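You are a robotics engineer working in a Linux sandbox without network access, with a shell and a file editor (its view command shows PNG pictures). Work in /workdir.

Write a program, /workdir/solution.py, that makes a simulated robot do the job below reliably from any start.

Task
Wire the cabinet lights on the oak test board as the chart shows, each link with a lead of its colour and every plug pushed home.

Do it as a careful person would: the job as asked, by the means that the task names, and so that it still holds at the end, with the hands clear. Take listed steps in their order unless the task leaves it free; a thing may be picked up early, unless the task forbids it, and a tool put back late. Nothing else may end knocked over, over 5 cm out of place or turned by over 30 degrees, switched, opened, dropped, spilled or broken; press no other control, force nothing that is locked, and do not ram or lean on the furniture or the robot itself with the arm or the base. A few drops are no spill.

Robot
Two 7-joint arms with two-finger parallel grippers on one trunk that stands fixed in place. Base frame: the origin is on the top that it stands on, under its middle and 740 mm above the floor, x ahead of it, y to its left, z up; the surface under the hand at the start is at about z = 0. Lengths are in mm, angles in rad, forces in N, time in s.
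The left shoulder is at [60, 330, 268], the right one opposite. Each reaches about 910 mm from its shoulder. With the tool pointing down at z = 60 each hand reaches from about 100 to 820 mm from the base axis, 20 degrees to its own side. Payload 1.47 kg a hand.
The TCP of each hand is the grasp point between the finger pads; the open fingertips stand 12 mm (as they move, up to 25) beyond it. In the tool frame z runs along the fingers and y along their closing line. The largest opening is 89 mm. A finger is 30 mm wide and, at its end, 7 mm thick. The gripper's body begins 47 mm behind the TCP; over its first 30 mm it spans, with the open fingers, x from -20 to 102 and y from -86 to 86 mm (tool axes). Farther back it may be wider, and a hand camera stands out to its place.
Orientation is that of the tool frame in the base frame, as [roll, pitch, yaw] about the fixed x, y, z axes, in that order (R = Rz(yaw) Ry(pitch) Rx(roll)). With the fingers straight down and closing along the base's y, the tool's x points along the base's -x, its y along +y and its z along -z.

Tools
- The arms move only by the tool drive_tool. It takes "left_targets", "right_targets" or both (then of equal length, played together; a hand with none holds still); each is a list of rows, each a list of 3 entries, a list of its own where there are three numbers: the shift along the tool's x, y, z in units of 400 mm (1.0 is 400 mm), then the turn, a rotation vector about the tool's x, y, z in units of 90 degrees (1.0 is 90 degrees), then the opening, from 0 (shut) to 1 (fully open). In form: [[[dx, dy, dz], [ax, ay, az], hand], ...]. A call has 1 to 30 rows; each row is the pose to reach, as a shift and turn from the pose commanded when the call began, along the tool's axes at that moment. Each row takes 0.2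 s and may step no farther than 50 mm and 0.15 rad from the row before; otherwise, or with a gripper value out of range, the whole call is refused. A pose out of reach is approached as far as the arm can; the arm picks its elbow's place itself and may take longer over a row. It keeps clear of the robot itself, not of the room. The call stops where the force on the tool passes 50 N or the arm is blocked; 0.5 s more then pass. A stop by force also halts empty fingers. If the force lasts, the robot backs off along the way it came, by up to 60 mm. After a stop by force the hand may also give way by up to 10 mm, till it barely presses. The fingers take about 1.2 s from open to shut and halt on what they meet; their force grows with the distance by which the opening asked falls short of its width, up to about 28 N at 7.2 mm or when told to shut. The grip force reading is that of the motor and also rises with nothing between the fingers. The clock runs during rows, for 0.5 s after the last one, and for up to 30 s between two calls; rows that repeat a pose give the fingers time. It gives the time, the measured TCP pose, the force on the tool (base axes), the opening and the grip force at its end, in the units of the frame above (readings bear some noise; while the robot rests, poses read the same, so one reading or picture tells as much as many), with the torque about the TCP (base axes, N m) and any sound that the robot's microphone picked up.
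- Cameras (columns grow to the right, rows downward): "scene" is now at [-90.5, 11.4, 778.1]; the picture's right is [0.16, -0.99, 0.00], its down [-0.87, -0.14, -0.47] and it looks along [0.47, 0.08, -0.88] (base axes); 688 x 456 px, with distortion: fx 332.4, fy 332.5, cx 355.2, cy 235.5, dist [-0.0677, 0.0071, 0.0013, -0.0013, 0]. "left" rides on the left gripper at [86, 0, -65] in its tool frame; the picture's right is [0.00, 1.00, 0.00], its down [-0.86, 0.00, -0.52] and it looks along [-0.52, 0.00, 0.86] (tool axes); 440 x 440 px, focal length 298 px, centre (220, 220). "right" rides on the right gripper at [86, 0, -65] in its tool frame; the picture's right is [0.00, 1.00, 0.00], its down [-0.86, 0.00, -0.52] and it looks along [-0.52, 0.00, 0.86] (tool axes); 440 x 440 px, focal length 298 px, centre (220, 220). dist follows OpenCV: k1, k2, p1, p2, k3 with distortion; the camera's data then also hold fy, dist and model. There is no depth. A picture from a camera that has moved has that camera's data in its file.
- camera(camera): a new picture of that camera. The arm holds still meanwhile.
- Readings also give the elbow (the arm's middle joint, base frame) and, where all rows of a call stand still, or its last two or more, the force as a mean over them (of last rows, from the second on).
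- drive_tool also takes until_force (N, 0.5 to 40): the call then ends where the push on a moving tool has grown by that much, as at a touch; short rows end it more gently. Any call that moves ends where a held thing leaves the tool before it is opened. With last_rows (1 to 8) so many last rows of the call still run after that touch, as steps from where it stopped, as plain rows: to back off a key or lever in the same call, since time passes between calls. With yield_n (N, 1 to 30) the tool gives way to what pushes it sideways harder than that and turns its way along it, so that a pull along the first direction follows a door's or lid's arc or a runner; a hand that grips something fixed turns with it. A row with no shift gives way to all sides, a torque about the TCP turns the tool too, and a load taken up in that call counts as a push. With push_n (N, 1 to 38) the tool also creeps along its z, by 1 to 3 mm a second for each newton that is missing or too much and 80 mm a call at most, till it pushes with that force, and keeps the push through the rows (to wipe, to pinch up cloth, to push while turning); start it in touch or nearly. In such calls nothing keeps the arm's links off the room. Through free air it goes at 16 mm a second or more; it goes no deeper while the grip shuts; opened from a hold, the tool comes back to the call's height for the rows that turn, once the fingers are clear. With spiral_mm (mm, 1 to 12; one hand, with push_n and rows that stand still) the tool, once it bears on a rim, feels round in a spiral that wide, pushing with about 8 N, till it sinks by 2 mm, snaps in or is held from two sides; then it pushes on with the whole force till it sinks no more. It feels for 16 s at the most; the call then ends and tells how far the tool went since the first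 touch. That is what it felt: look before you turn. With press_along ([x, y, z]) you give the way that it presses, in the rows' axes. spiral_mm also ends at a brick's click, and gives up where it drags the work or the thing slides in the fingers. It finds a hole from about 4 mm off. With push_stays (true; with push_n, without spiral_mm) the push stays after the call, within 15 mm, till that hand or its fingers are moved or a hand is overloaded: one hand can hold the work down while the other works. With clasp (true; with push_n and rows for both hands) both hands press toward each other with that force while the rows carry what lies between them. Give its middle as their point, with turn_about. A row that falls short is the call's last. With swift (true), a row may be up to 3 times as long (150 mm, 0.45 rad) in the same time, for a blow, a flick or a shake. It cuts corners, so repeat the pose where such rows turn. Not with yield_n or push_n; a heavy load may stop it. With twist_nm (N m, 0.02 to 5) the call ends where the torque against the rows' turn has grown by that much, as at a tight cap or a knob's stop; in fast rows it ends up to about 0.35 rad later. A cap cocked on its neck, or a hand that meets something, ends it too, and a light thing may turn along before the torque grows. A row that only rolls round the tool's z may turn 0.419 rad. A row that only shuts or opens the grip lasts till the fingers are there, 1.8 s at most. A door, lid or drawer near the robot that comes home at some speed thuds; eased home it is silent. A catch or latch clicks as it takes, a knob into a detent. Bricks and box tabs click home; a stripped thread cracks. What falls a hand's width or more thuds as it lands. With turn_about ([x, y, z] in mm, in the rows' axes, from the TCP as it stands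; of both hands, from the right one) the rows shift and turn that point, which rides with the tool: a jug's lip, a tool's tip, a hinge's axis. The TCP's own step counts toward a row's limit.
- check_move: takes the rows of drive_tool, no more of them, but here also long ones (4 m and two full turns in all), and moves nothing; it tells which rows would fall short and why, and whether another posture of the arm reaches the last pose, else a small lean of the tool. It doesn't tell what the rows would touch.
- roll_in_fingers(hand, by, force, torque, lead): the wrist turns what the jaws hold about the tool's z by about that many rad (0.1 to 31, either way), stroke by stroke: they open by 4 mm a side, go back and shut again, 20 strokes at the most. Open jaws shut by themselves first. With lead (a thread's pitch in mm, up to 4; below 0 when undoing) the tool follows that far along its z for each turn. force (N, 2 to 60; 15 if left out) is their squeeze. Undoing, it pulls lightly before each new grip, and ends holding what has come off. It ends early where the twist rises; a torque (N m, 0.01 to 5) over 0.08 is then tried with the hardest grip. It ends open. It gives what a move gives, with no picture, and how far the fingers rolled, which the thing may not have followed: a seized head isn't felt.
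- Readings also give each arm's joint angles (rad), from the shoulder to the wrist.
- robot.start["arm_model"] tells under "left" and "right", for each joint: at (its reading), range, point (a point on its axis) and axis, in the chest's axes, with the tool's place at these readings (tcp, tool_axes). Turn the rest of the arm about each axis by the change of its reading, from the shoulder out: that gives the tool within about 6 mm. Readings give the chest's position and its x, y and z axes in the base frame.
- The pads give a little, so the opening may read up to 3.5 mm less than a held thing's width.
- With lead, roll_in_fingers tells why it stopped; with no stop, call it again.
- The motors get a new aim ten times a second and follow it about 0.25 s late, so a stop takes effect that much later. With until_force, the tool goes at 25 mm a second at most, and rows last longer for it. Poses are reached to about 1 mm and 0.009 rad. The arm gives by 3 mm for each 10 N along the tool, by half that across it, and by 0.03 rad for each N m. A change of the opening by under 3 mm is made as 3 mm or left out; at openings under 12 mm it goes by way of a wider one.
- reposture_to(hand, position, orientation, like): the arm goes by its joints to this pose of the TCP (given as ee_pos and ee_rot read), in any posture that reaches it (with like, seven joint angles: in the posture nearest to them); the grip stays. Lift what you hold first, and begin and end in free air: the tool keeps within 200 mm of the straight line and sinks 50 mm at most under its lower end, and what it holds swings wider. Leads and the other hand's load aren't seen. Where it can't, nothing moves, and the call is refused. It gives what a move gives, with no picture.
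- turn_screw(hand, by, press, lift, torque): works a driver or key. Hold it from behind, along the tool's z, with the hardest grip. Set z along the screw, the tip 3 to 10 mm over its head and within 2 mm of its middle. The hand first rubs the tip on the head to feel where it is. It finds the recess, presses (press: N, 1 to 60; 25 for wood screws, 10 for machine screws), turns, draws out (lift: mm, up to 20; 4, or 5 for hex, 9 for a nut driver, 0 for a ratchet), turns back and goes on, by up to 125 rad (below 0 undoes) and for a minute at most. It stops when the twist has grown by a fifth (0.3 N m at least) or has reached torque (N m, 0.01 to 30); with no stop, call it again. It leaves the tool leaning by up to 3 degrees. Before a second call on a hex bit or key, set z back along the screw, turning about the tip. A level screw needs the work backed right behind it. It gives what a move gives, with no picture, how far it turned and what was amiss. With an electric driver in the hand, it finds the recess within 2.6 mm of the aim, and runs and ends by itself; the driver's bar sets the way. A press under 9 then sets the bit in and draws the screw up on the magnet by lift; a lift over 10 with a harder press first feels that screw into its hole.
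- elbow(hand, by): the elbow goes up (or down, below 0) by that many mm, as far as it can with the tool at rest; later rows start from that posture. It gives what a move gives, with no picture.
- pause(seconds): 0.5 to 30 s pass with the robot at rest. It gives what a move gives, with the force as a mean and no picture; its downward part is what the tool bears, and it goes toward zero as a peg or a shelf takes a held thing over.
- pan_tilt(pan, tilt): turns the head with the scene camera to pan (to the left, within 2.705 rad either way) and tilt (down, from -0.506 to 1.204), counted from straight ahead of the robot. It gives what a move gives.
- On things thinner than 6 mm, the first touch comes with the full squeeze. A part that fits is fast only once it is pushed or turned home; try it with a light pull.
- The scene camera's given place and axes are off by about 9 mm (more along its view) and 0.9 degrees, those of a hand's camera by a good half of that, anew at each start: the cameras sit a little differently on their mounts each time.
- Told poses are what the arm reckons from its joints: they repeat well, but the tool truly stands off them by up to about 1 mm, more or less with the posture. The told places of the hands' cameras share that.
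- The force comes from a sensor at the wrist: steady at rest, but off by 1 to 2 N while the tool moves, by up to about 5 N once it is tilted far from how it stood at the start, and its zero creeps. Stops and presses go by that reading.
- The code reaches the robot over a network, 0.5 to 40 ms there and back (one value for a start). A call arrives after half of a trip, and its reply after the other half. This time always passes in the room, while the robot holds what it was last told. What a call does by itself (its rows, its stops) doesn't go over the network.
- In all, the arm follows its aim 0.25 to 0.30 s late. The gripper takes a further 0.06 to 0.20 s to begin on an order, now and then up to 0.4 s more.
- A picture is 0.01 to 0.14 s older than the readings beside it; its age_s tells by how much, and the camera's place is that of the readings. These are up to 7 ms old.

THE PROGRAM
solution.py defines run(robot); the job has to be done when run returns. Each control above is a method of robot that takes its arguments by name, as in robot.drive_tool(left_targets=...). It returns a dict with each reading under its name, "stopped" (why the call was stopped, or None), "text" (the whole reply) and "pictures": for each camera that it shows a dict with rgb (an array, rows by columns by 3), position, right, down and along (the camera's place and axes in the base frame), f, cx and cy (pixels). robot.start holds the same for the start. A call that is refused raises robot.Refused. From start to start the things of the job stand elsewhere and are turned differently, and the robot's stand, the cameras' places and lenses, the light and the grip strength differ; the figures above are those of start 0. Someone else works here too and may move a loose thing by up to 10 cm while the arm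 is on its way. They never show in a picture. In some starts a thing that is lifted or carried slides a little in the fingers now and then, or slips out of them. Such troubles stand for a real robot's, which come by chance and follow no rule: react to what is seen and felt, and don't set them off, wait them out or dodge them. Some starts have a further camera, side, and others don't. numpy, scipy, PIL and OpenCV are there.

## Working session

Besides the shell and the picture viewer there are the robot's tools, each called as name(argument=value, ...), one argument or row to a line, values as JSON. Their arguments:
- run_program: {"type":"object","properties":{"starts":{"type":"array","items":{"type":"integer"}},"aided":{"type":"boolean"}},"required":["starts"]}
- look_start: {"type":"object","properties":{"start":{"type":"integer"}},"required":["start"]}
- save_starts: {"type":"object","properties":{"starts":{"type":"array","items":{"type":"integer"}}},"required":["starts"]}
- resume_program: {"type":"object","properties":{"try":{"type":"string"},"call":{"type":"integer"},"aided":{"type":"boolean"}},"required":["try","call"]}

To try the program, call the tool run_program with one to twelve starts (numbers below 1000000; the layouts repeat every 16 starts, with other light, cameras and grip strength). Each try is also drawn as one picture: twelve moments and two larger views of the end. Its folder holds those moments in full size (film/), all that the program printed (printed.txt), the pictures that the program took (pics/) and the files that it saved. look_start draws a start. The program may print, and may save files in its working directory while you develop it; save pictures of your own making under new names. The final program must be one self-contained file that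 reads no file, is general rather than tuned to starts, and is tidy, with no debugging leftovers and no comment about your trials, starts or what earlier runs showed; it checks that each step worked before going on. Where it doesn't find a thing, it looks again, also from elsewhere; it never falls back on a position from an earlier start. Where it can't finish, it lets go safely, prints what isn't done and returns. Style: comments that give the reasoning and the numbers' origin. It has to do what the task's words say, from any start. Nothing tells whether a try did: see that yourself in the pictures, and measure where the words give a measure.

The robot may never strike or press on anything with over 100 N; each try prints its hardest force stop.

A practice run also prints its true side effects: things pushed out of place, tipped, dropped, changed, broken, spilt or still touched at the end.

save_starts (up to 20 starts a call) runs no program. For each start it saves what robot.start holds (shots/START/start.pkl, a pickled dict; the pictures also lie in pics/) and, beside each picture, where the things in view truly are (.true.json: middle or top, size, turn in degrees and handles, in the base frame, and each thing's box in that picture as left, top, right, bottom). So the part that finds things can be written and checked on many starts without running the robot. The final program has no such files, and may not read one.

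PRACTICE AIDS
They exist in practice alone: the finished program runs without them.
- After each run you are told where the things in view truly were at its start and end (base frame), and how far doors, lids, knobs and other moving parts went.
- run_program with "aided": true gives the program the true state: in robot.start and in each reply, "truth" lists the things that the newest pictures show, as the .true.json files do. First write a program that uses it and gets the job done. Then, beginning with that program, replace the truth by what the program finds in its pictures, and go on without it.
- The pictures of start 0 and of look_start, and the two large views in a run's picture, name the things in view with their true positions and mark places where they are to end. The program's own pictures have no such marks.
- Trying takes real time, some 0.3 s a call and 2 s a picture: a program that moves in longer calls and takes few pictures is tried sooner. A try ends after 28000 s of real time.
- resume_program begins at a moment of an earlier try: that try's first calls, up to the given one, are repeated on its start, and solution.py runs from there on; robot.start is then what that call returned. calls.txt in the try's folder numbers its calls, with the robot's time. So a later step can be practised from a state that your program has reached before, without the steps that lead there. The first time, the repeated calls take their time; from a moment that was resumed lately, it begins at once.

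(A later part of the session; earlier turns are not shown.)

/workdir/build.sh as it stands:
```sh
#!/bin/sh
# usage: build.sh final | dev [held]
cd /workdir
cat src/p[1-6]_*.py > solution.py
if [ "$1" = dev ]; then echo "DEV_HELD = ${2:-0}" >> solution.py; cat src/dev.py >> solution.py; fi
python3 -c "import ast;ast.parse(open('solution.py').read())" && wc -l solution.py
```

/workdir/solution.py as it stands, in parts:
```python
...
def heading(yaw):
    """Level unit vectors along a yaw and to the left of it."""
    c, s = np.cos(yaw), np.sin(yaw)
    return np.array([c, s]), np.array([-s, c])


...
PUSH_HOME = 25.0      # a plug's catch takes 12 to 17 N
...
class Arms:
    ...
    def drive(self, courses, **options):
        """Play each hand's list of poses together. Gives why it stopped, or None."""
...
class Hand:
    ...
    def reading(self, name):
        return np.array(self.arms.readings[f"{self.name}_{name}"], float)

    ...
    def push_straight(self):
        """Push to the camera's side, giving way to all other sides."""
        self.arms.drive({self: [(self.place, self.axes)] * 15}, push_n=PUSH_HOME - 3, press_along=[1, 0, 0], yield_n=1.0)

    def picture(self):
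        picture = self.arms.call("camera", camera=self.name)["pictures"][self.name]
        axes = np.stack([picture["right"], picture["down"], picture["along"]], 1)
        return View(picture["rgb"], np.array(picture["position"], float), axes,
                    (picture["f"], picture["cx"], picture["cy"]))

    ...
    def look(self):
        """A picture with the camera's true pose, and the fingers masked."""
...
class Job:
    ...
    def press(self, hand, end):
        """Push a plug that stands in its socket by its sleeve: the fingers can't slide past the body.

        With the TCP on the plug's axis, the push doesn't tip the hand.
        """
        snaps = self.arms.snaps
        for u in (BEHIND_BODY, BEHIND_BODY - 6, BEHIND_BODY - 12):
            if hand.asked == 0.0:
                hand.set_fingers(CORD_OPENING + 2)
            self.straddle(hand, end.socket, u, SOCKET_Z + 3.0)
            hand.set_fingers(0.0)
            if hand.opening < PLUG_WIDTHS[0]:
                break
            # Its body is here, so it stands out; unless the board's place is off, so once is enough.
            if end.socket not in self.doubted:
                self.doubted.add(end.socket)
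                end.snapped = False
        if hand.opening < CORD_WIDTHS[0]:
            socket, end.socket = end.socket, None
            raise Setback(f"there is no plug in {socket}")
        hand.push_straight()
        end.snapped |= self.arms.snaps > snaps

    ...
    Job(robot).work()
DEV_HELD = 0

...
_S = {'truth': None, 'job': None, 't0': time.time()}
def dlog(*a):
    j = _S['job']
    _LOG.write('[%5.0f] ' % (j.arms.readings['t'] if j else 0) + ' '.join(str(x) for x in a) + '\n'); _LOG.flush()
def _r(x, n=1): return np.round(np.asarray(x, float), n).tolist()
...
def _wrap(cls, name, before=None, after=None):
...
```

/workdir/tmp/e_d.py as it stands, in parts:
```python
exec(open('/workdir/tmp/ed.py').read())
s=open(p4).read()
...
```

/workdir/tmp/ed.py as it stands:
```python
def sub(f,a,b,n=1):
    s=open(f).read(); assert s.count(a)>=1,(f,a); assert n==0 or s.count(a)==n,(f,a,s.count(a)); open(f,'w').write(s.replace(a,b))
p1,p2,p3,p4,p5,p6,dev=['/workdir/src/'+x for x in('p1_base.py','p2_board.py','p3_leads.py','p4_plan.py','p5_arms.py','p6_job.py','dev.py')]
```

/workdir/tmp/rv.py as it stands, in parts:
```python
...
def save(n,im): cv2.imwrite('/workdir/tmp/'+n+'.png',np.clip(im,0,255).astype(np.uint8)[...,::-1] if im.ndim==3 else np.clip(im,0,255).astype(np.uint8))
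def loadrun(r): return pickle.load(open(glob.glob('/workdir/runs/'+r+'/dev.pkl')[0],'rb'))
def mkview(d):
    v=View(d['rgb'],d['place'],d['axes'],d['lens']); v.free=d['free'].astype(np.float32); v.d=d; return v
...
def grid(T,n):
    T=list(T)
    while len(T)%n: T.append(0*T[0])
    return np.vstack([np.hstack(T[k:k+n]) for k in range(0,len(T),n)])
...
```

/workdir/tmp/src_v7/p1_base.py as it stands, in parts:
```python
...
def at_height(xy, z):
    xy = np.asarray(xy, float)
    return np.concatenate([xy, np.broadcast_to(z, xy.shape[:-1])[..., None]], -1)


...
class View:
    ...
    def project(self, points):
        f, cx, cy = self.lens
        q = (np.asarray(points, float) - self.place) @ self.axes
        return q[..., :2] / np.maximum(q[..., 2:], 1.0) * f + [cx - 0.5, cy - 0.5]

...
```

```bash
cd /workdir && grep -E "spiral_mm|PRINT|PRESSED|TOOK|PLUGGED" runs/044_start325/dev.txt | awk -F'[][]' '$2+0>=600' | sed -e "s/{'push_n.*5.0}//" -e "s/stopped in row 10 (right hand)://" -e 's/the right tool went since the first touch//' | cut -c1-230 | head -130
```

```text
[  606] TOOK over 18.7 opening 12.5
[  615]   #410 10  r [467.4, -92.9, 56.1] F[-1.0, -0.6, 0.4] op12.0 el [-293]  it sank and bears again, or is held from two sides [': [10.3, -0.1, 0.8]', 'heard: snap']
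[  623] PLUGGED SPLITTER 1 right
[  635] TOOK over 19.1 opening 12.7
[  662] PLUGGED SPLITTER IN left
[  664] PRINT The cords are twisted together; feeling whether WINDOW IN leads to SPLITTER 3.
[  718] TOOK over 18.7 opening 12.7
[  735]   #467 10  r [463.8, -181.0, 56.3] F[-0.2, 0.1, 0.5] op12.5 el [-311]  it sank and bears again, or is held from two sides [': [5.0, 0.0, 0.7]']
[  750] PRESSED SPLITTER 3 right u -48.3 opening 7.6 
[  756] PRINT Setback: SPLITTER 3: the plug didn't snap in.
[  758] PRINT The plug in SPLITTER 3 is not home.
[  793] TOOK over 18.9 opening 12.0
[  801]   #499 10  r [457.3, -181.3, 58.6] F[-0.1, 0.1, 0.0] op12.0 el [-311]  it sank and bears again, or is held from two sides [': [5.4, 0.1, 4.8]']
[  809] PRINT Setback: SPLITTER 3: there is no plug in SPLITTER 3.
[  853] TOOK over 22.1 opening 12.0
[  860]   #532 10  r [461.0, -180.7, 61.2] F[-0.8, -0.2, -0.1] op12.0 el [-315]  it sank and bears again, or is held from two sides [': [8.0, 0.5, 3.8]']
[  876] PRESSED SPLITTER 3 right u -53.9 opening 6.0 
[  883] PRINT Setback: SPLITTER 3: the plug didn't snap in.
[  885] PRINT The plug in SPLITTER 3 is not home.
[  919] TOOK over 18.7 opening 12.0
[  926]   #567 10  r [459.0, -181.0, 57.8] F[-1.1, -0.3, 1.0] op12.0 el [-313]  it sank and bears again, or is held from two sides [': [5.5, 0.1, 2.3]']
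[  941] PRESSED SPLITTER 3 right u -52.2 opening 6.4 
[  947] PRINT Setback: SPLITTER 3: the plug didn't snap in.
[  949] PRINT The plug in SPLITTER 3 is not home.
[  984] TOOK over 18.5 opening 12.0
[  992]   #602 10  r [457.7, -180.4, 57.6] F[-1.3, -0.1, 0.8] op12.0 el [-311]  it sank and bears again, or is held from two sides [': [5.6, 0.9, 2.5]']
[ 1005] PRESSED SPLITTER 3 right u -52.5 opening 6.4 
[ 1012] PRINT Setback: SPLITTER 3: the plug didn't snap in.
[ 1014] PRINT The plug in SPLITTER 3 is not home.
[ 1048] TOOK over 18.5 opening 12.0
[ 1056]   #637 10  r [457.4, -180.3, 58.3] F[-0.7, -0.8, 0.6] op12.0 el [-309]  it sank and bears again, or is held from two sides [': [5.5, 0.2, 4.1]']
[ 1064] PRINT Setback: SPLITTER 3: there is no plug in SPLITTER 3.
[ 1087] TOOK over 18.6 opening 12.0
[ 1095]   #656 10  r [459.2, -181.3, 58.1] F[-0.8, -0.8, 0.4] op12.0 el [-311]  it sank and bears again, or is held from two sides [': [6.1, 0.2, 3.3]']
[ 1110] PRESSED SPLITTER 3 right u -51.9 opening 6.4 
[ 1116] PRINT Setback: SPLITTER 3: the plug didn't snap in.
[ 1118] PRINT The plug in SPLITTER 3 is not home.
[ 1153] TOOK over 18.5 opening 12.0
[ 1160]   #691 10  r [458.0, -181.0, 57.7] F[-1.0, -0.2, 0.8] op12.0 el [-311]  it sank and bears again, or is held from two sides [': [5.1, -0.2, 1.7]']
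[ 1174] PRESSED SPLITTER 3 right u -51.5 opening 6.9 
[ 1180] PRINT Setback: SPLITTER 3: the plug didn't snap in.
[ 1182] PRINT The plug in SPLITTER 3 is not home.
[ 1217] TOOK over 18.8 opening 12.0
[ 1225]   #726 10  r [457.5, -180.9, 57.7] F[-1.0, 0.0, 0.4] op12.0 el [-309]  it sank and bears again, or is held from two sides [': [6.0, 0.2, 2.7]']
[ 1239] PRESSED SPLITTER 3 right u -51.5 opening 6.9 
[ 1245] PRINT Setback: SPLITTER 3: the plug didn't snap in.
[ 1247] PRINT The plug in SPLITTER 3 is not home.
[ 1282] TOOK over 18.8 opening 12.0
[ 1290]   #761 10  r [457.7, -180.7, 58.7] F[-1.0, -1.1, 0.7] op12.0 el [-309]  it sank and bears again, or is held from two sides [': [5.5, 1.0, 4.8]']
[ 1298] PRINT Setback: SPLITTER 3: there is no plug in SPLITTER 3.
[ 1320] TOOK over 18.7 opening 12.0
[ 1329]   #780 10  r [458.9, -180.5, 58.7] F[-0.5, -0.8, 0.6] op12.0 el [-310]  it sank and bears again, or is held from two sides [': [5.8, 0.9, 4.2]']
[ 1337] PRINT Setback: SPLITTER 3: there is no plug in SPLITTER 3.
[ 1360] TOOK over 18.6 opening 12.0
[ 1368]   #799 10  r [458.3, -180.8, 58.1] F[-0.6, 0.0, -0.8] op12.0 el [-311]  it sank and bears again, or is held from two sides [': [5.2, 0.8, 3.9]']
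[ 1377] PRINT Setback: SPLITTER 3: there is no plug in SPLITTER 3.
[ 1398] TOOK over 18.9 opening 12.0
[ 1407]   #818 10  r [459.7, -181.1, 58.1] F[-1.0, -0.7, 0.2] op12.0 el [-311]  it sank and bears again, or is held from two sides [': [6.4, 0.0, 4.6]']
[ 1422] PRESSED SPLITTER 3 right u -52.4 opening 6.4 
[ 1429] PRINT Setback: SPLITTER 3: the plug didn't snap in.
[ 1431] PRINT The plug in SPLITTER 3 is not home.
[ 1465] TOOK over 18.7 opening 12.0
[ 1473]   #853 10  r [458.5, -180.9, 58.1] F[-0.2, -0.3, -0.3] op12.0 el [-311]  it sank and bears again, or is held from two sides [': [5.5, 0.8, 4.1]']
[ 1481] PRINT Setback: SPLITTER 3: there is no plug in SPLITTER 3.
[ 1501] PRINT Setback: SPLITTER 3: the fingers came down on something.
[ 1547] TOOK over 18.8 opening 12.0
[ 1554]   #899 10  r [457.2, -181.2, 57.9] F[-1.3, -0.4, 0.2] op12.0 el [-312]  it sank and bears again, or is held from two sides [': [5.4, 0.0, 4.0]']
[ 1562] PRINT Setback: SPLITTER 3: there is no plug in SPLITTER 3.
[ 1633] TOOK over 19.0 opening 12.7
[ 1641]   #934 10  r [458.0, -180.1, 64.1] F[-7.7, -0.4, -0.6] op12.7 el [-308]  [': [5.6, 1.0, 10.0]']
[ 1674] PRINT Setback: SPLITTER 3: the pin didn't find its hole.
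[ 1687] TOOK over 18.7 opening 12.0
[ 1696]   #954 10  r [461.8, -181.0, 56.7] F[-0.9, -0.8, 0.5] op12.0 el [-307]  it sank and bears again, or is held from two sides [': [8.2, 0.4, 2.2]']
[ 1708] PRESSED SPLITTER 3 right u -48.4 opening 7.1 
[ 1714] PRINT Setback: SPLITTER 3: the plug didn't snap in.
[ 1716] PRINT The plug in SPLITTER 3 is not home.
[ 1750] TOOK over 18.6 opening 12.7
[ 1758]   #986 10  r [456.9, -181.1, 62.3] F[-5.2, -12.6, -5.6] op12.0 el [-311]  [': [4.3, -0.2, 8.5]']
[ 1792] PRINT Setback: SPLITTER 3: the pin didn't find its hole.
[ 1805] TOOK over 18.9 opening 12.0
[ 1815]   #1006 10  r [463.4, -181.1, 56.7] F[-1.1, -0.8, 0.2] op12.0 el [-309]  it sank and bears again, or is held from two sides [': [7.8, -0.2, 1.6]']
[ 1826] PRESSED SPLITTER 3 right u -47.5 opening 7.1 
[ 1832] PRINT Setback: SPLITTER 3: the plug didn't snap in.
[ 1834] PRINT The plug in SPLITTER 3 is not home.
[ 1868] TOOK over 18.7 opening 12.7
[ 1876]   #1038 10  r [456.9, -180.2, 61.5] F[-7.9, 2.5, -1.1] op12.5 el [-307]  [': [4.3, 1.2, 7.7]']
[ 1909] PRINT Setback: SPLITTER 3: the pin didn't find its hole.
[ 1921] TOOK over 18.6 opening 12.0
[ 1931]   #1058 10  r [464.0, -181.0, 56.2] F[-0.7, 0.0, 0.1] op12.0 el [-307]  it sank and bears again, or is held from two sides [': [6.9, 0.1, 0.8]']
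[ 1941] PRESSED SPLITTER 3 right u -47.7 opening 7.1 
[ 1947] PRINT Setback: SPLITTER 3: the plug didn't snap in.
[ 1949] PRINT The plug in SPLITTER 3 is not home.
[ 1982] TOOK over 18.8 opening 12.7
[ 1990]   #1090 10  r [456.9, -180.7, 60.9] F[-5.5, 3.8, -3.1] op12.5 el [-307]  [': [3.9, 0.9, 7.5]']
[ 2024] PRINT Setback: SPLITTER 3: the pin didn't find its hole.
[ 2036] TOOK over 18.5 opening 12.0
[ 2046]   #1110 10  r [462.9, -181.1, 56.5] F[-1.0, 0.2, 0.2] op12.0 el [-307]  it sank and bears again, or is held from two sides [': [8.4, 0.6, 1.8]']
[ 2057] PRESSED SPLITTER 3 right u -47.5 opening 7.1 
[ 2064] PRINT Setback: SPLITTER 3: the plug didn't snap in.
[ 2066] PRINT The plug in SPLITTER 3 is not home.
[ 2100] TOOK over 18.8 opening 12.7
[ 2108]   #1142 10  r [456.8, -180.7, 61.6] F[-6.4, -4.5, -0.2] op12.7 el [-309]  [': [4.2, 0.7, 8.1]']
[ 2141] PRINT Setback: SPLITTER 3: the pin didn't find its hole.
[ 2153] TOOK over 18.7 opening 12.0
[ 2163]   #1162 10  r [464.3, -181.1, 56.1] F[-1.1, 0.0, 0.7] op12.0 el [-308]  it sank and bears again, or is held from two sides [': [9.2, 0.0, 1.3]']
[ 2174] PRESSED SPLITTER 3 right u -47.9 opening 7.1 
[ 2181] PRINT Setback: SPLITTER 3: the plug didn't snap in.
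[ 2183] PRINT The plug in SPLITTER 3 is not home.
[ 2216] TOOK over 19.0 opening 12.7
[ 2224]   #1194 10  r [458.0, -181.8, 61.7] F[-6.5, 9.9, -5.6] op12.7 el [-307]  [': [4.4, -0.1, 8.8]']
[ 2257] PRINT Setback: SPLITTER 3: the pin didn't find its hole.
[ 2269] TOOK over 18.8 opening 12.0
[ 2279]   #1214 10  r [463.8, -181.2, 56.1] F[-1.1, 0.4, -0.1] op12.0 el [-307]  it sank and bears again, or is held from two sides [': [9.2, 0.3, 1.2]']
[ 2290] PRESSED SPLITTER 3 right u -47.3 opening 7.1 
[ 2297] PRINT Setback: SPLITTER 3: the plug didn't snap in.
[ 2299] PRINT The plug in SPLITTER 3 is not home.
[ 2333] TOOK over 18.6 opening 12.7
[ 2340]   #1246 10  r [457.4, -181.5, 61.8] F[-7.1, -8.9, 3.0] op12.7 el [-309]  [': [4.6, -0.4, 8.1]']
[ 2374] PRINT Setback: SPLITTER 3: the pin didn't find its hole.
[ 2386] TOOK over 18.8 opening 12.0
[ 2396]   #1266 10  r [462.6, -181.0, 56.8] F[-1.3, 0.1, 0.0] op12.0 el [-308]  it sank and bears again, or is held from two sides [': [8.0, 0.0, 1.6]']
[ 2407] PRESSED SPLITTER 3 right u -47.2 opening 7.1 
[ 2414] PRINT Setback: SPLITTER 3: the plug didn't snap in.
[ 2416] PRINT The plug in SPLITTER 3 is not home.
[ 2448] TOOK over 18.9 opening 12.7
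[ 2456]   #1298 10  r [457.2, -182.3, 62.4] F[-10.3, 9.2, -0.9] op12.5 el [-310]  [': [4.5, -1.3, 9.2]']
[ 2490] PRINT Setback: SPLITTER 3: the pin didn't find its hole.
[ 2491] PRINT The cord from SPLITTER 2 lies over a plug that won't come free.
[ 2526] TOOK over 18.6 opening 12.0
[ 2551] TOOK over 18.9 opening 12.7
```

```bash
cd /workdir && cat tmp/rv.py | head -60; python3 tmp/rv.py 044_start325 '[18,19,20,21]' '(-400,50)'
```

```text
import pickle,glob,sys
for f in sorted(glob.glob('/workdir/src/p[1-4]_*.py')): exec(open(f).read())
def save(n,im): cv2.imwrite('/workdir/tmp/'+n+'.png',np.clip(im,0,255).astype(np.uint8)[...,::-1] if im.ndim==3 else np.clip(im,0,255).astype(np.uint8))
def loadrun(r): return pickle.load(open(glob.glob('/workdir/runs/'+r+'/dev.pkl')[0],'rb'))
def mkview(d):
    v=View(d['rgb'],d['place'],d['axes'],d['lens']); v.free=d['free'].astype(np.float32); v.d=d; return v
def ortho(D,k,y0=None,y1=None,step=1.3,draw=True):
    S=D['states'][k]; b=Board(*S['board']); V=[mkview(D['views'][j]) for j in S['views']]
    if y0 is None: y0,y1=b.origin[1]+480,b.origin[1]-480
    x0=b.origin[0]+40
    X,Y=np.meshgrid(np.arange(x0,x0-360,-step),np.arange(y0,y1,-step),indexing='ij'); P=at_height(np.stack([X,Y],-1),4.)
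    im=np.zeros(P.shape,np.float32); near=np.full(X.shape,np.inf)
    for v in V:
        a,f=v.look_up(P); d=np.linalg.norm(P-v.place,axis=-1); m=f&(d<near); im[m]=a[m]; near[m]=d[m]
    px=lambda q:np.c_[(y0-q[:,1])/step,(x0-q[:,0])/step].round().astype(np.int32)
    if draw:
        for i,e in enumerate(S['ends']):
            if e['other']>i: cv2.polylines(im,[px(e['cord'])],False,[(0,255,255),(255,0,255),(255,255,255)][i%3],1)
            if not e['socket']: cv2.putText(im,str(i),tuple(map(int,px(e['xy'][None])[0]+[7,0])),0,0.45,(0,0,255),1)
    cv2.putText(im,'%d t%d'%(k,S['t']),(5,im.shape[0]-8),0,0.6,(0,0,255),2)
    return im
def grid(T,n):
    T=list(T)
    while len(T)%n: T.append(0*T[0])
    return np.vstack([np.hstack(T[k:k+n]) for k in range(0,len(T),n)])
if __name__=='__main__':
    D=loadrun(sys.argv[1]); ks=eval(sys.argv[2]); yy=eval(sys.argv[3]) if len(sys.argv)>3 else (None,None)
    T=[ortho(D,k,*yy,draw=len(sys.argv)<5) for k in ks]
    save('a',grid(T,max(1,min(len(T),1600//T[0].shape[1]))))Traceback (most recent call last):
  File "/workdir/tmp/rv.py", line 28, in <module>
    T=[ortho(D,k,*yy,draw=len(sys.argv)<5) for k in ks]
       ~~~~~^^^^^^^^^^^^^^^^^^^^^^^^^^^^^^
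  File "/workdir/tmp/rv.py", line 14, in ortho
    a,f=v.look_up(P); d=np.linalg.norm(P-v.place,axis=-1); m=f&(d<near); im[m]=a[m]; near[m]=d[m]
        ~~~~~~~~~^^^
  File "<string>", line 137, in look_up
cv2.error: OpenCV(4.12.0) /io/opencv/modules/imgproc/src/imgwarp.cpp:1703: error: (-215:Assertion failed) !_map1.empty() in function 'remap'
```

```bash
cd /workdir && python3 tmp/rv.py 044_start325 '[17,18,19,20,21,22]' '(150,-400)' nodraw
```

```text
(no output)
```

View /workdir/tmp/a.png

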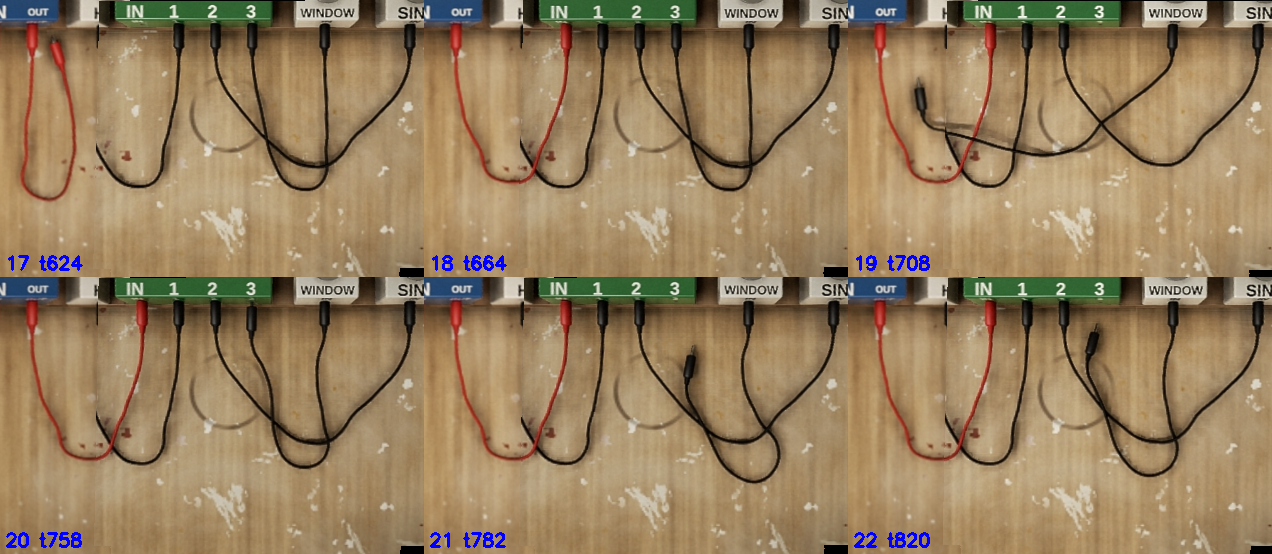

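```bash
cd /workdir && for r in 330 331 332 335 321 322; do echo == $r; t=$(grep FORCED runs/044_start$r/dev.txt | tr -d '[]' | awk '{print $1}'); grep -E "spiral_mm|PRINT|TOOK|PLUGGED|CLOSE|DOWN|LAID|until_force': 3.0. . .4[0-9][0-9].*, 5[0-9]\.[0-9]\]" runs/044_start$r/dev.txt | awk -F'[][]' -v t=$t '$2+0>=t' | sed -e "s/{'push_n.*5.0}//" -e "s/stopped in row 10 (right hand)://" -e 's/the right tool went since the first touch//' | cut -c1-200; done; cat tmp/t2.py
```

```text
== 330
[  666] PRINT The cords are twisted together; feeling whether WINDOW IN leads to SPLITTER 3.
[  709] LAID [418.3, -102.8]
[  716] CLOSE [415.8, -104.4] -6.9 1.23 hindrance 2.25
[  720] DOWN right [407.9, -103.4] -6.9 along -8.0 open 23 height 0.1
[  721] TOOK over 18.7 opening 12.4
[  732]   #442 21 {'until_force': 3.0} r [451.8, -281.8, 53.8] F[-1.0, 0.7, -0.3] op12.4 el [-325] stopped in row 11 (right hand): touch 
[  735]   #443 10  r [456.7, -280.6, 59.8] F[-2.9, -6.4, -2.7] op12.0 el [-325]  [': [4.4, 0.9, 7.1]']
[  767] LAID [418.0, -295.7]
[  767] PRINT Setback: SPLITTER 3: the pin didn't find its hole.
[  775] CLOSE [415.1, -295.3] -24.0 1.26 hindrance 0.0
[  780] DOWN right [407.8, -292.0] -24.0 along -8.0 open 23 height 0.2
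[  781] TOOK over 18.6 opening 12.0
[  786]   #462 20 {'until_force': 3.0} r [452.4, -281.4, 54.8] F[0.2, 0.4, 0.2] op12.0 el [-325]  touch 
[  789]   #463 10  r [466.6, -281.5, 55.2] F[-0.8, 1.2, -0.1] op12.0 el [-326]  it sank and bears again, or is held from two sides [': [14.3, 0.0, 0.5]', 'heard: snap']
[  796] PLUGGED SPLITTER 3 right
[  987] PRINT All links are plugged as the chart shows.
== 331
[  635] PRINT The cords are twisted together; feeling whether SINK IN leads to SPLITTER 2.
[  670] LAID [322.5, -158.4]
[  677] CLOSE [325.3, -159.4] 5.4 1.18 hindrance 0.0
[  681] DOWN right [317.4, -160.7] 5.4 along -8.0 open 23 height 0.3
[  682] TOOK over 18.8 opening 12.7
[  690]   #447 21 {'until_force': 3.0} r [404.9, -238.0, 54.5] F[0.0, 1.0, 0.5] op12.7 el [-317] stopped in row 13 (right hand): touch 
[  694]   #448 10  r [413.4, -237.3, 55.7] F[-0.5, 1.1, -0.3] op12.7 el [-316]  it sank and bears again, or is held from two sides [': [8.5, 0.7, 1.0]']
[  711] PRINT Setback: SPLITTER 2: the plug didn't snap in.
[  713] PRINT The plug in SPLITTER 2 is not home.
[  734] LAID [367.1, -237.7]
[  741] CLOSE [364.6, -239.4] -4.0 1.21 hindrance 0.0
[  746] DOWN right [356.7, -238.3] -4.0 along -8.0 open 23 height 0.3
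[  747] TOOK over 18.8 opening 12.4
[  752]   #479 21 {'until_force': 3.0} r [407.2, -237.8, 54.8] F[0.0, 1.5, 0.8] op12.4 el [-316] stopped in row 15 (right hand): touch 
[  755]   #480 10  r [421.1, -237.3, 55.2] F[-1.1, 1.1, -0.4] op12.1 el [-315]  it sank and bears again, or is held from two sides [': [11.4, 0.0, 0.3]', 'heard: snap']
[  763] PLUGGED SPLITTER 2 right
[  955] PRINT All links are plugged as the chart shows.
== 332
[  701] PRINT The cords are twisted together; feeling whether WINDOW IN leads to SPLITTER 3.
[  744] LAID [367.8, -103.2]
[  752] CLOSE [366.7, -101.4] -4.9 1.24 hindrance 16.0
[  756] DOWN right [358.7, -101.2] -4.9 along -8.0 open 23 height 0.3
[  757] TOOK over 18.7 opening 12.4
[  768]   #468 21 {'until_force': 3.0} r [403.8, -281.2, 54.2] F[-0.5, 0.0, -0.4] op12.4 el [-323] stopped in row 13 (right hand): touch 
[  772]   #469 10  r [409.9, -281.4, 64.8] F[-1.0, -0.1, -1.1] op12.0 el [-324]  it sank and bears again, or is held from two sides [': [5.6, -0.1, 11.8]']
[  803] LAID [367.1, -295.9]
[  803] PRINT Setback: SPLITTER 3: the pin didn't find its hole.
[  809] CLOSE [364.9, -290.1] -29.1 1.25 hindrance 0.0
[  814] DOWN right [357.7, -286.6] -29.1 along -8.0 open 23 height 0.3
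[  816] TOOK over 18.8 opening 12.8
[  821]   #487 21 {'until_force': 3.0} r [405.8, -280.9, 55.0] F[-0.4, -0.5, 0.9] op12.8 el [-322] stopped in row 14 (right hand): touch 
[  824]   #488 10  r [419.2, -281.1, 55.7] F[-0.7, -0.4, 0.0] op12.8 el [-323]  it sank and bears again, or is held from two sides [': [11.0, -0.1, 0.5]', 'heard: snap']
[  832] PLUGGED SPLITTER 3 right
[ 1023] PRINT All links are plugged as the chart shows.
== 335
[  716] PRINT The cords are twisted together; feeling whether DRIVER OUT leads to DIMMER IN.
[  758] LAID [398.6, 55.0]
[  766] CLOSE [398.8, 52.9] -0.9 1.22 hindrance 0.0
[  770] DOWN left [390.8, 53.5] -0.9 along -8.0 open 23 height 0.2
[  771] TOOK over 18.7 opening 12.0
[  780]   #499 17 {'until_force': 3.0} l [458.4, 165.7, 54.3] F[0.0, -0.1, 0.3] op12.0 el [299] stopped in row 11 (left hand): touch 
[  786]   #504 10  l [462.3, 163.8, 57.1] F[-1.5, 0.3, 0.1] op12.0 el [297] stopped in row 10 (left hand): it sank and bears again, or is held from two sides ['the left tool went since the first touch
[  809] LAID [418.6, 163.8]
[  809] PRINT Setback: DIMMER IN: the pin didn't find its hole.
[  815] CLOSE [415.7, 161.2] 15.9 1.15 hindrance 0.0
[  820] DOWN left [408.0, 159.0] 15.9 along -8.0 open 23 height 0.3
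[  821] TOOK over 18.9 opening 12.5
[  826]   #522 17 {'until_force': 3.0} l [457.4, 165.1, 54.8] F[-0.4, -0.5, 0.2] op12.0 el [300] stopped in row 10 (left hand): touch 
[  843] PLUGGED DIMMER IN left
[ 1034] PRINT All links are plugged as the chart shows.
== 321
[  671] PRINT The cords are twisted together; feeling whether WINDOW IN leads to SPLITTER 3.
[  713] LAID [373.9, -43.0]
[  720] CLOSE [375.2, -43.4] 9.6 1.22 hindrance 0.0
[  725] DOWN right [367.4, -45.2] 9.6 along -8.0 open 23 height 0.3
[  726] TOOK over 18.8 opening 12.9
[  740]   #456 21 {'until_force': 3.0} r [454.6, -281.4, 53.5] F[-0.5, -0.2, 0.4] op12.9 el [-317] stopped in row 12 (right hand): touch 
[  743]   #457 10  r [469.6, -281.1, 54.9] F[-0.7, -0.1, -0.6] op12.2 el [-314]  it sank and bears again, or is held from two sides [': [15.1, 0.1, 1.3]', 'heard: snap']
[  750] PLUGGED SPLITTER 3 right
[  941] PRINT All links are plugged as the chart shows.
== 322
[  642] PRINT The cords are twisted together; feeling whether WINDOW IN leads to SPLITTER 3.
[  685] LAID [348.4, -133.3]
[  692] CLOSE [353.2, -133.0] 0.9 1.20 hindrance 56.25
[  696] DOWN right [345.2, -133.6] 0.9 along -8.0 open 23 height 4.4
[  698] TOOK over 21.9 opening 12.9
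[  709]   #426 20 {'until_force': 3.0} r [457.7, -281.4, 57.5] F[0.5, 0.2, 0.0] op12.9 el [-322] stopped in row 14 (right hand): touch 
[  712]   #427 10  r [474.7, -281.2, 57.6] F[0.2, 0.1, -1.1] op12.3 el [-321]  it sank and bears again, or is held from two sides [': [16.5, -0.1, -0.4]', 'heard: snap']
[  720] PLUGGED SPLITTER 3 right
[  911] PRINT All links are plugged as the chart shows.
import re,glob,ast
import numpy as np
SV={"SENSOR OUT": 404.0, "DRIVER OUT": 269.0, "DIMMER SENSOR": 175.0,"DIMMER IN": 129.0, "DIMMER OUT": 83.0, "HOB IN": 0.0, "SPLITTER IN": -85.0,"SPLITTER 1": -129.0, "SPLITTER 2": -173.0, "SPLITTER 3": -217.0,"WINDOW IN": -304.0, "SINK IN": -405.0}
RED=("DRIVER OUT","DIMMER IN","DIMMER OUT","SPLITTER IN")
import sys
R=[]
for f in sorted(sum([glob.glob('/workdir/runs/%s_*/dev.txt'%r) for r in sys.argv[1:]],[])):
    L=open(f).read().split('\n'); B=None
    for i,l in enumerate(L):
        if 'BOARD True' in l: B=ast.literal_eval(l[l.index('[(['):])
        m=re.search(r'MOVE \w+ -> (.*) call',l)
        if m: sock=m.group(1)
        m=re.search(r'DOWN (\w+) .*\] (\S+) along (\S+) open (\d+) height (\S+)',l)
        if m: hand,yaw,along,op,h=m.group(1),*map(float,m.groups()[1:])
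        m=re.search(r'TOOK over (\S+) opening (\S+)',l)
        if m: over,opn=map(float,m.groups())
        if 'spiral_mm' in l and '#' in l:
            p=lambda s:np.array(eval(re.search(r' [lr] (\[.*?\])',s).group(1)))
            a,b=p(L[i-1]),p(l); o=B[hand=='right'][0]
            t=int(L[i+1][1:6])-int(l[1:6])
            nxt=' '.join(L[i:i+3]); ok=t<12
            pin=10 if sock in RED else 14
            R.append((f.split('/')[3],sock,hand,along,op,h,opn,round(a[0]-o[0]-(along-14-pin),1),round(b[0]-o[0]-(along-14-pin),1),np.round(b[1:]-a[1:],1).tolist(),t,yaw,'PRESSED' in ' '.join(L[i:i+12]).split('PLUGGED')[0]))
for r in R:
    if r[-1] or r[-3]>9: print(r)
for red in (1,0):
    S=[r for r in R if (r[1] in RED)==red]; print(red,len(S),sum(r[-1] for r in S))
    G=[r for r in S if not r[-1]]
    print(np.percentile([r[7] for r in G],[0,10,50,90,100]),np.percentile([r[8] for r in G],[0,10,50,90,100]),np.percentile([r[10] for r in G],[0,10,50,90,100]))
    print('dy',np.percentile([r[9][0] for r in G],[0,10,50,90,100]),'dz',np.percentile([r[9][1] for r in G],[0,10,50,90,100]))
```

```bash
cd /workdir && cat > tmp/t11.py <<'EOF'
exec(open('/workdir/tmp/rv.py').read().split("if __name__")[0])
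D=loadrun(sys.argv[1]); ts=eval(sys.argv[2]); T=[]
for t in ts:
    for k,d in enumerate(D['views']):
        if abs(d['t']-t)<1.6 and d['tcp'][2]<130:
            v=mkview(d); c=v.project(at_height(d['tcp'][:2]+[10,0],6.5)).round().astype(int); h=90 if d['tcp'][2]<60 else 60
            im=cv2.copyMakeBorder(d['rgb'],100,100,100,100,0)[c[1]+100-h:c[1]+100+h,c[0]+100-h:c[0]+100+h]
            im=cv2.resize(im,(380,380),interpolation=cv2.INTER_CUBIC).astype(np.float32); im=255*(np.clip(im,0,255)/255)**0.6
            cv2.putText(im,'t%d'%d['t'],(5,20),0,0.6,(0,0,255),2); T.append(im)
save('a',grid(T,4))
EOF
python3 tmp/t11.py 044_start325 '[713,788,848,914]'
```

```text
(no output)
```

View /workdir/tmp/a.png

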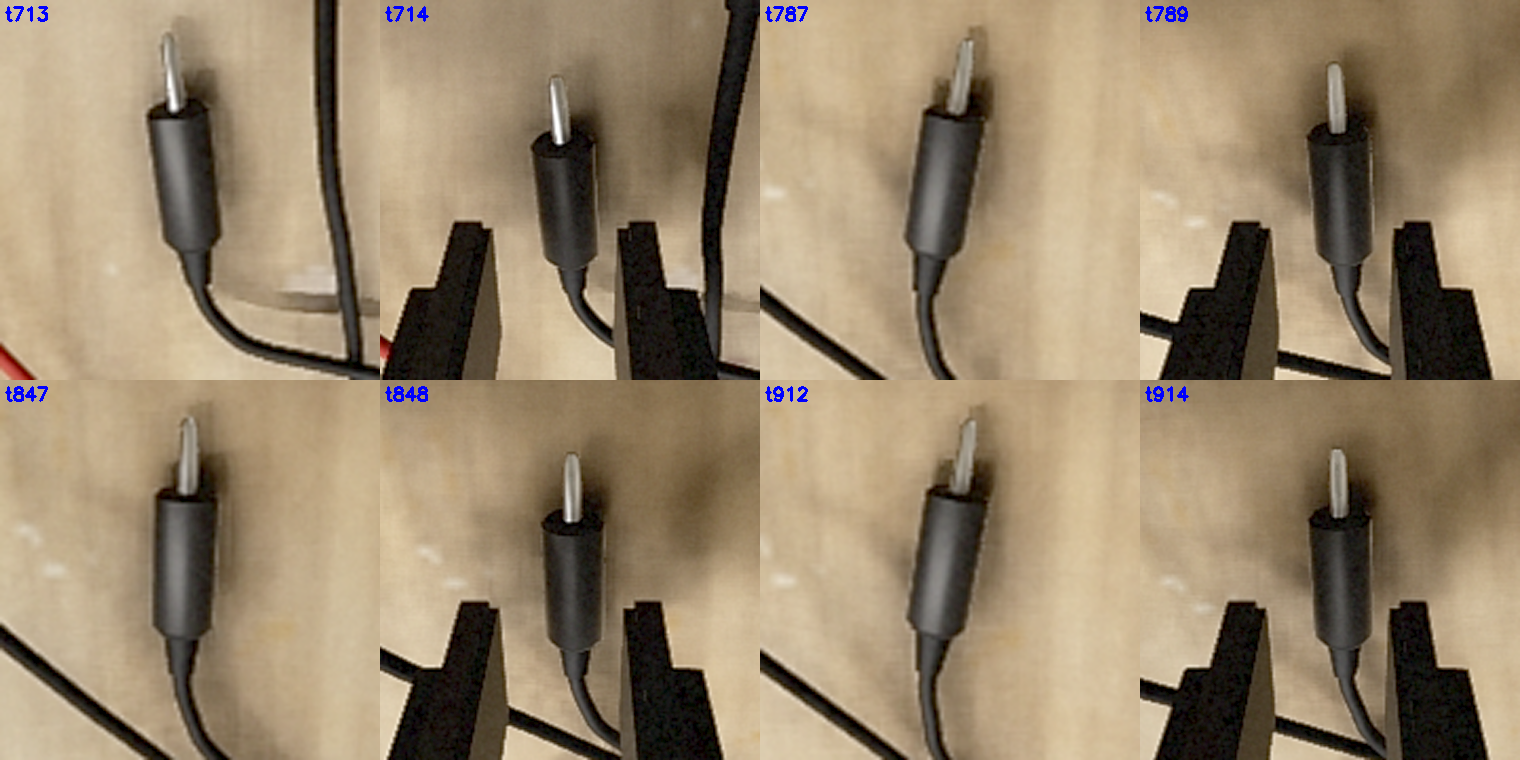

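```bash
cd /workdir && python3 tmp/mkres.py 4 044_start325:19 && sed -i 's/^DEV_HELD = 0/DEV_HELD = 1/' solution.py && cat >> solution.py <<'EOF'
def _tr(tag):
    def f(*a, **k):
        j = _S['job']; h = [x for x in a if isinstance(x, Hand)][0]
        h.look()
        for t in _S['truth'] or []:
            if 'plug' in t['name'] and np.linalg.norm(t['centre'] - h.place) < 42:
                dlog('TRUE', tag, {k: v for k, v in t.items() if k in ('name', 'centre', 'yaw', 'tilt')}, 'hand', _r(h.place), _r(h.reading('ee_rot'), 3), 'T', _r(h.reading('ft_torque'), 3))
    return f
_wrap(Job, 'come_down', after=_tr('down'))
_wrap(Job, 'take_plug', after=_tr('took'))
_wrap(Hand, 'find_hole', before=_tr('touch'), after=_tr('spiral'))
_wrap(Hand, 'push_straight', before=_tr('prepress'), after=_tr('pressed'))
_wrap(Job, 'let_go', after=_tr('letgo'))
EOF
sed -n 453,458p runs/044_start325/calls.txt
```

```text
1998 solution.py
044_start325:19 708.2 
[  708] MOVE b11 -> SPLITTER 3 call 457
453 701.8 s drive_tool
454 705.9 s drive_tool
455 708.2 s drive_tool
456 708.3 s camera
457 708.3 s camera
458 713.0 s drive_tool
```

resume_program(
  try="044_start325",
  call=457,
  aided=true,
)

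```text
start 325: the program ran to its end; ended at 895 s after 115 calls; force stops 0; side effects: none; picture: runs/045_start325/film.png
truly, at the start (base frame, mm): yellow lead middle [343.0, 307.0, 3.0]; yellow plug middle [440.0, 385.0, 7.0], turned -64.0 degrees; yellow plug middle [464.0, 329.0, 7.0], turned -66.0 degrees; red lead middle [261.0, 263.0, 4.0]; red plug middle [373.0, 215.0, 7.0], turned -120.0 degrees; red plug middle [341.0, 175.0, 7.0], turned -125.0 degrees; red lead middle [336.0, 74.0, 3.0]; red plug middle [441.0, 136.0, 7.0], turned -74.0 degrees; red plug middle [458.0, 78.0, 7.0], turned -74.0 degrees; black lead middle [266.0, -68.0, 3.0]; black plug middle [374.0, -8.0, 7.0], turned -75.0 degrees; black plug middle [389.0, -66.0, 7.0], turned -75.0 degrees; black lead middle [290.0, -160.0, 4.0]; black plug middle [411.0, -130.0, 7.0], turned -89.0 degrees; black plug middle [407.0, -189.0, 6.0], turned -90.0 degrees; black lead middle [250.0, -233.0, 4.0]
truly, at the end (base frame, mm): yellow lead middle [373.0, 326.0, 19.0]; yellow plug middle [478.0, 440.0, 36.0], turned -90.0 degrees; yellow plug middle [478.0, 211.0, 36.0], turned -90.0 degrees; red lead middle [363.0, 233.0, 17.0]; red plug middle [476.0, 305.0, 36.0], turned -90.0 degrees; red plug middle [476.0, 165.0, 36.0], turned -90.0 degrees; red lead middle [365.0, 36.0, 19.0]; red plug middle [476.0, 119.0, 36.0], turned -90.0 degrees; red plug middle [476.0, -49.0, 36.0], turned -90.0 degrees; black lead middle [362.0, -28.0, 17.0]; black plug middle [478.0, 35.0, 36.0], turned -90.0 degrees; black plug middle [478.0, -93.0, 36.0], turned -90.0 degrees; black lead middle [359.0, -231.0, 15.0]; black plug middle [471.0, -180.0, 35.0], turned -93.0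 degrees; black plug middle [478.0, -268.0, 36.0], turned -90.0 degrees; black lead middle [374.0, -254.0, 19.0]
Setback: SPLITTER 3: the plug didn't snap in.
The plug in SPLITTER 3 is not home.
Setback: SPLITTER 3: the pin didn't find its hole.
Setback: SPLITTER 3: the plug didn't snap in.
Not done. Plugs not checked: SENSOR OUT, DRIVER OUT, DIMMER SENSOR, DIMMER IN, DIMMER OUT, HOB IN, SPLITTER IN, SPLITTER 1, SPLITTER 2, SPLITTER 3, WINDOW IN, SINK IN.
plugged 12 surveys 4 t 895 real 1383
```

```bash
cd /workdir && grep -v " view " runs/045_start325/dev.txt | sed -e "s/{'push_n.*5.0}//" -e "s/stopped in row 10 (right hand)://" -e 's/the right tool went since the first touch//' | grep -E "TRUE|HELD|sank|push_n|PRINT|\[':" | cut -c1-230
```

```text
[  740] TRUE down {'name': 'black plug', 'centre': [403.0, 57.0, 7.0], 'yaw': -80.0, 'tilt': 87} hand [392.5, 58.4, 25.1] [3.142, -0.002, 0.066] T [-0.02, 0.12, -0.01]
[  742] TRUE took {'name': 'black plug', 'centre': [402.0, 59.0, 7.0], 'yaw': -83.0, 'tilt': 88} hand [391.3, 58.3, 25.0] [3.142, -0.002, 0.066] T [-0.01, 0.11, -0.01]
[  742] HELD grasp black plug fwd -10.7 side 0.0 down 18.0 yaw 7.0 tilt 88
[  756] HELD carried black plug fwd -11.2 side 0.2 down 18.4 yaw 3.0 tilt 88
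[  759] TRUE touch {'name': 'black plug', 'centre': [466.0, -181.0, 37.0], 'yaw': -87.0, 'tilt': 88} hand [455.8, -180.9, 55.0] [-3.14, -0.003, 0.0] T [0.01, 0.1, -0.01]
[  759]   #32 10  r [464.8, -180.7, 55.2] F[-0.4, 0.0, -0.3] op12.5 el [-305]  it sank and bears again, or is held from two sides [': [7.0, 0.5, 0.0]']
[  762] TRUE spiral {'name': 'black plug', 'centre': [474.0, -181.0, 37.0], 'yaw': -86.0, 'tilt': 88} hand [464.8, -180.7, 55.2] [3.127, 0.056, -0.006] T [0.03, 0.07, -0.04]
[  767] TRUE prepress {'name': 'black plug', 'centre': [472.0, -181.0, 35.0], 'yaw': -92.0, 'tilt': 92} hand [439.6, -181.5, 39.3] [3.14, 0.007, 0.002] T [0.03, 0.13, 0.03]
[  767]   #38 15 {'push_n': 22.0, 'press_along': [1, 0, 0], 'yield_n': 1.0} r [440.0, -181.4, 38.0] F[-22.0, 0.4, 0.9] op7.1 el [-304]  
[  770] TRUE pressed {'name': 'black plug', 'centre': [472.0, -181.0, 34.0], 'yaw': -94.0, 'tilt': 94} hand [440.0, -181.4, 38.0] [3.133, 0.033, 0.009] T [0.01, 0.22, 0.01]
[  777] PRINT Setback: SPLITTER 3: the plug didn't snap in.
[  779] PRINT The plug in SPLITTER 3 is not home.
[  811] TRUE down {'name': 'black plug', 'centre': [416.0, -197.0, 8.0], 'yaw': -95.0, 'tilt': 80} hand [404.2, -191.8, 25.5] [3.135, -0.002, -0.187] T [0.03, 0.12, -0.02]
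[  813] TRUE took {'name': 'black plug', 'centre': [416.0, -194.0, 8.0], 'yaw': -96.0, 'tilt': 80} hand [404.1, -191.8, 25.5] [3.135, -0.004, -0.187] T [0.02, 0.14, -0.01]
[  813] HELD grasp black plug fwd -12.0 side -0.2 down 17.5 yaw -6.0 tilt 80
[  818] HELD carried black plug fwd -12.0 side -0.3 down 17.4 yaw 4.0 tilt 80
[  821] TRUE touch {'name': 'black plug', 'centre': [464.0, -182.0, 37.0], 'yaw': -86.0, 'tilt': 80} hand [452.2, -181.8, 54.4] [-3.138, 0.002, 0.003] T [0.02, 0.14, -0.02]
[  821]   #74 10  r [457.6, -180.3, 60.1] F[-6.2, 3.8, -6.8] op12.0 el [-305]  [': [5.0, 1.4, 6.1]']
[  838] TRUE spiral {'name': 'black plug', 'centre': [469.0, -181.0, 42.0], 'yaw': -84.0, 'tilt': 76} hand [457.6, -180.3, 60.1] [3.103, 0.04, 0.005] T [0.14, 0.45, 0.06]
[  854] PRINT Setback: SPLITTER 3: the pin didn't find its hole.
[  865] TRUE down {'name': 'black plug', 'centre': [401.0, -222.0, 8.0], 'yaw': -102.0, 'tilt': 83} hand [390.1, -216.6, 25.1] [3.14, -0.001, -0.26] T [0.05, 0.09, -0.02]
[  866] TRUE took {'name': 'black plug', 'centre': [401.0, -220.0, 7.0], 'yaw': -102.0, 'tilt': 84} hand [390.1, -216.6, 25.2] [3.14, -0.001, -0.26] T [0.08, 0.08, -0.01]
[  866] HELD grasp black plug fwd -11.4 side 0.5 down 18.2 yaw -12.0 tilt 84
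[  873] HELD carried black plug fwd -11.6 side 0.2 down 18.2 yaw 2.0 tilt 84
[  875] TRUE touch {'name': 'black plug', 'centre': [465.0, -181.0, 37.0], 'yaw': -87.0, 'tilt': 84} hand [453.9, -181.3, 55.4] [3.138, -0.002, 0.0] T [0.07, 0.06, -0.01]
[  875]   #101 10  r [460.6, -181.1, 56.7] F[-0.6, -0.1, 0.6] op12.0 el [-307]  it sank and bears again, or is held from two sides [': [6.6, 0.3, 1.3]']
[  878] TRUE spiral {'name': 'black plug', 'centre': [471.0, -181.0, 39.0], 'yaw': -87.0, 'tilt': 83} hand [460.6, -181.1, 56.7] [3.136, 0.035, 0.007] T [0.09, 0.02, -0.04]
[  885] TRUE prepress {'name': 'black plug', 'centre': [471.0, -181.0, 35.0], 'yaw': -91.0, 'tilt': 92} hand [434.2, -181.2, 38.9] [-3.141, -0.005, 0.007] T [0.06, 0.11, 0.0]
[  885]   #110 15 {'push_n': 22.0, 'press_along': [1, 0, 0], 'yield_n': 1.0} r [435.2, -181.1, 36.6] F[-21.9, -0.6, 1.7] op6.4 el [-305]  
[  889] TRUE pressed {'name': 'black plug', 'centre': [471.0, -181.0, 34.0], 'yaw': -93.0, 'tilt': 96} hand [435.2, -181.1, 36.6] [3.136, 0.033, 0.012] T [0.08, 0.15, 0.01]
[  895] PRINT Setback: SPLITTER 3: the plug didn't snap in.
[  895] PRINT Not done. Plugs not checked: SENSOR OUT, DRIVER OUT, DIMMER SENSOR, DIMMER IN, DIMMER OUT, HOB IN, SPLITTER IN, SPLITTER 1, SPLITTER 2, SPLITTER 3, WINDOW IN, SINK IN.
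```

```bash
cd /workdir && cp -r src tmp/src_v8 && grep -c "" /dev/null; for r in 024 026 028 036 044; do echo $r $(for d in runs/${r}_*; do sed '/FORCED/,$d' $d/dev.txt | grep -h "PRINT" | grep -v "All links" | sed -e 's/.*PRINT //' -e 's/Setback: [A-Z0-9 ]*: //' | tr '\n' '|'; done | tr '|' '\n' | sort | uniq -c | tr '\n' ';'); done
python3 - <<'EOF'
exec(open('/workdir/tmp/ed.py').read())
sub(p5,'''    def picture(self):''','''    def wiggle_in(self):
        """Push to the camera's side while circling: a pin that is 0.05 rad askew jams, and slides on when straight."""
        place, axes = self.place, self.axes
        circle = [(place + axes[:, 1:] @ heading(turn)[0] * 2.5 * np.sin(turn / 6), axes)
                  for turn in np.linspace(0, 6 * np.pi, 30)]
        self.arms.drive({self: circle}, push_n=PUSH_HOME - 3, press_along=[1, 0, 0])

    def picture(self):''')
sub(p6,'''        hand.push_straight()
        end.snapped |=''','''        hand.push_straight() if end.snapped else hand.wiggle_in()
        end.snapped |=''')
EOF
cat > tmp/tr.py <<'EOF'
def _tr(tag):
    def f(*a, **k):
        j = _S['job']; h = [x for x in a if isinstance(x, Hand)][0]
        h.look()
        for t in _S['truth'] or []:
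            if 'plug' in t['name'] and np.linalg.norm(t['centre'] - h.place) < 42:
                dlog('TRUE', tag, _r(t['centre'], 0), 'yaw', t['yaw'] + 90, 'tilt', t['tilt'] - 90, 'hand', _r(h.place), _r(h.reading('ee_rot'), 3), 'F', _r(h.reading('force')))
    return f
_wrap(Job, 'come_down', after=_tr('down'))
_wrap(Job, 'take_plug', after=_tr('took'))
_wrap(Hand, 'find_hole', before=_tr('touch'), after=_tr('spiral'))
_wrap(Hand, 'push_straight', before=_tr('prepress'), after=_tr('pressed'))
_wrap(Hand, 'wiggle_in', before=_tr('prewiggle'), after=_tr('wiggled'))
EOF
cat > tmp/tl.sh <<'EOF'
#!/bin/sh
grep -v " view " /workdir/runs/$1/dev.txt | sed -e "s/{'push_n.*5.0}//" -e "s/stopped in row 10 (right hand)://" -e 's/the right tool went since the first touch//' | grep -E "TRUE|HELD|sank|push_n|PRINT|\[':|heard|TOOK|PLUGGED|EXP" | cut -c1-200
EOF
chmod +x tmp/tl.sh; python3 tmp/mkres.py 1 044_start325:19 && cat tmp/tr.py >> solution.py
```

```text
0
024 1 Setback: a hand didn't arrive (stopped in row 3 (right hand): the force on the tool passed its limit at 56 N (the readings are from after the stop); the commanded pose is now the measured one).; 1 Setback: a hand didn't arrive (stopped in row 4 (right hand): the force on the tool passed its limit at 85 N (the readings are from after the stop); the commanded pose is now the measured one).; 1 The plug has come out of SINK IN.; 1 The plug has come out of SPLITTER 2.; 2 a hand didn't arrive (stopped in row 3 (right hand): the force on the tool changed by as much as was asked; the commanded pose now lies on the row's line, as far along as the tool got).; 1 a hand didn't arrive (stopped in row 4 (right hand): the force on the tool changed by as much as was asked; the commanded pose now lies on the row's line, as far along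 as the tool got).; 2 a hand didn't arrive (stopped in row 8 (right hand): the force on the tool changed by as much as was asked; the commanded pose now lies on the row's line, as far along as the tool got).; 6 something lies over the plug.; 25 the fingers came down on something.; 5 the fingers haven't the lead alone.; 1 the fingers met something before DIMMER IN.; 10 the plug didn't snap in.; 1 there is no plug in HOB IN.;
026 2 Setback: a hand didn't arrive (out of reach).; 1 The plug has come out of DIMMER IN.; 2 The plug in DIMMER IN is not home.; 1 The plug in DIMMER OUT is not home.; 1 something lies over the plug.; 1 the fingers haven't the lead alone.; 1 the lead couldn't be taken there.; 1 the pin didn't find its hole.; 4 the plug didn't snap in.;
028 1 Not done. Sockets still empty: HOB IN, SPLITTER 1, SPLITTER 3, WINDOW IN.; 1 Setback: the fingers have no plug between them.; 1 The cord from HOB IN lies over a plug that won't come free.; 2 The cord from SPLITTER 2 lies over a plug that won't come free.; 2 The cord from WINDOW IN lies over a plug that won't come free.; 1 The plug in DIMMER IN is not home.; 3 The plug in DRIVER OUT is not home.; 1 The plug in SPLITTER 1 is the wrong one.; 1 The plug in SPLITTER 2 is the wrong one.; 1 The plug in SPLITTER 3 is the wrong one.; 1 The plug in WINDOW IN is not home.; 8 something lies over the plug.; 14 the fingers came down on something.; 2 the fingers haven't the lead alone.; 7 the lead couldn't be taken there.; 5 the plug didn't snap in.; 1 the plug isn't where it was.;
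036 1 The plug in SPLITTER 2 is not home.; 2 something lies over the plug.; 4 the fingers came down on something.; 1 the fingers haven't the lead alone.; 2 the lead couldn't be taken there.; 1 the plug didn't snap in.;
044
2005 solution.py
044_start325:19 708.2 
[  708] MOVE b11 -> SPLITTER 3 call 457
```

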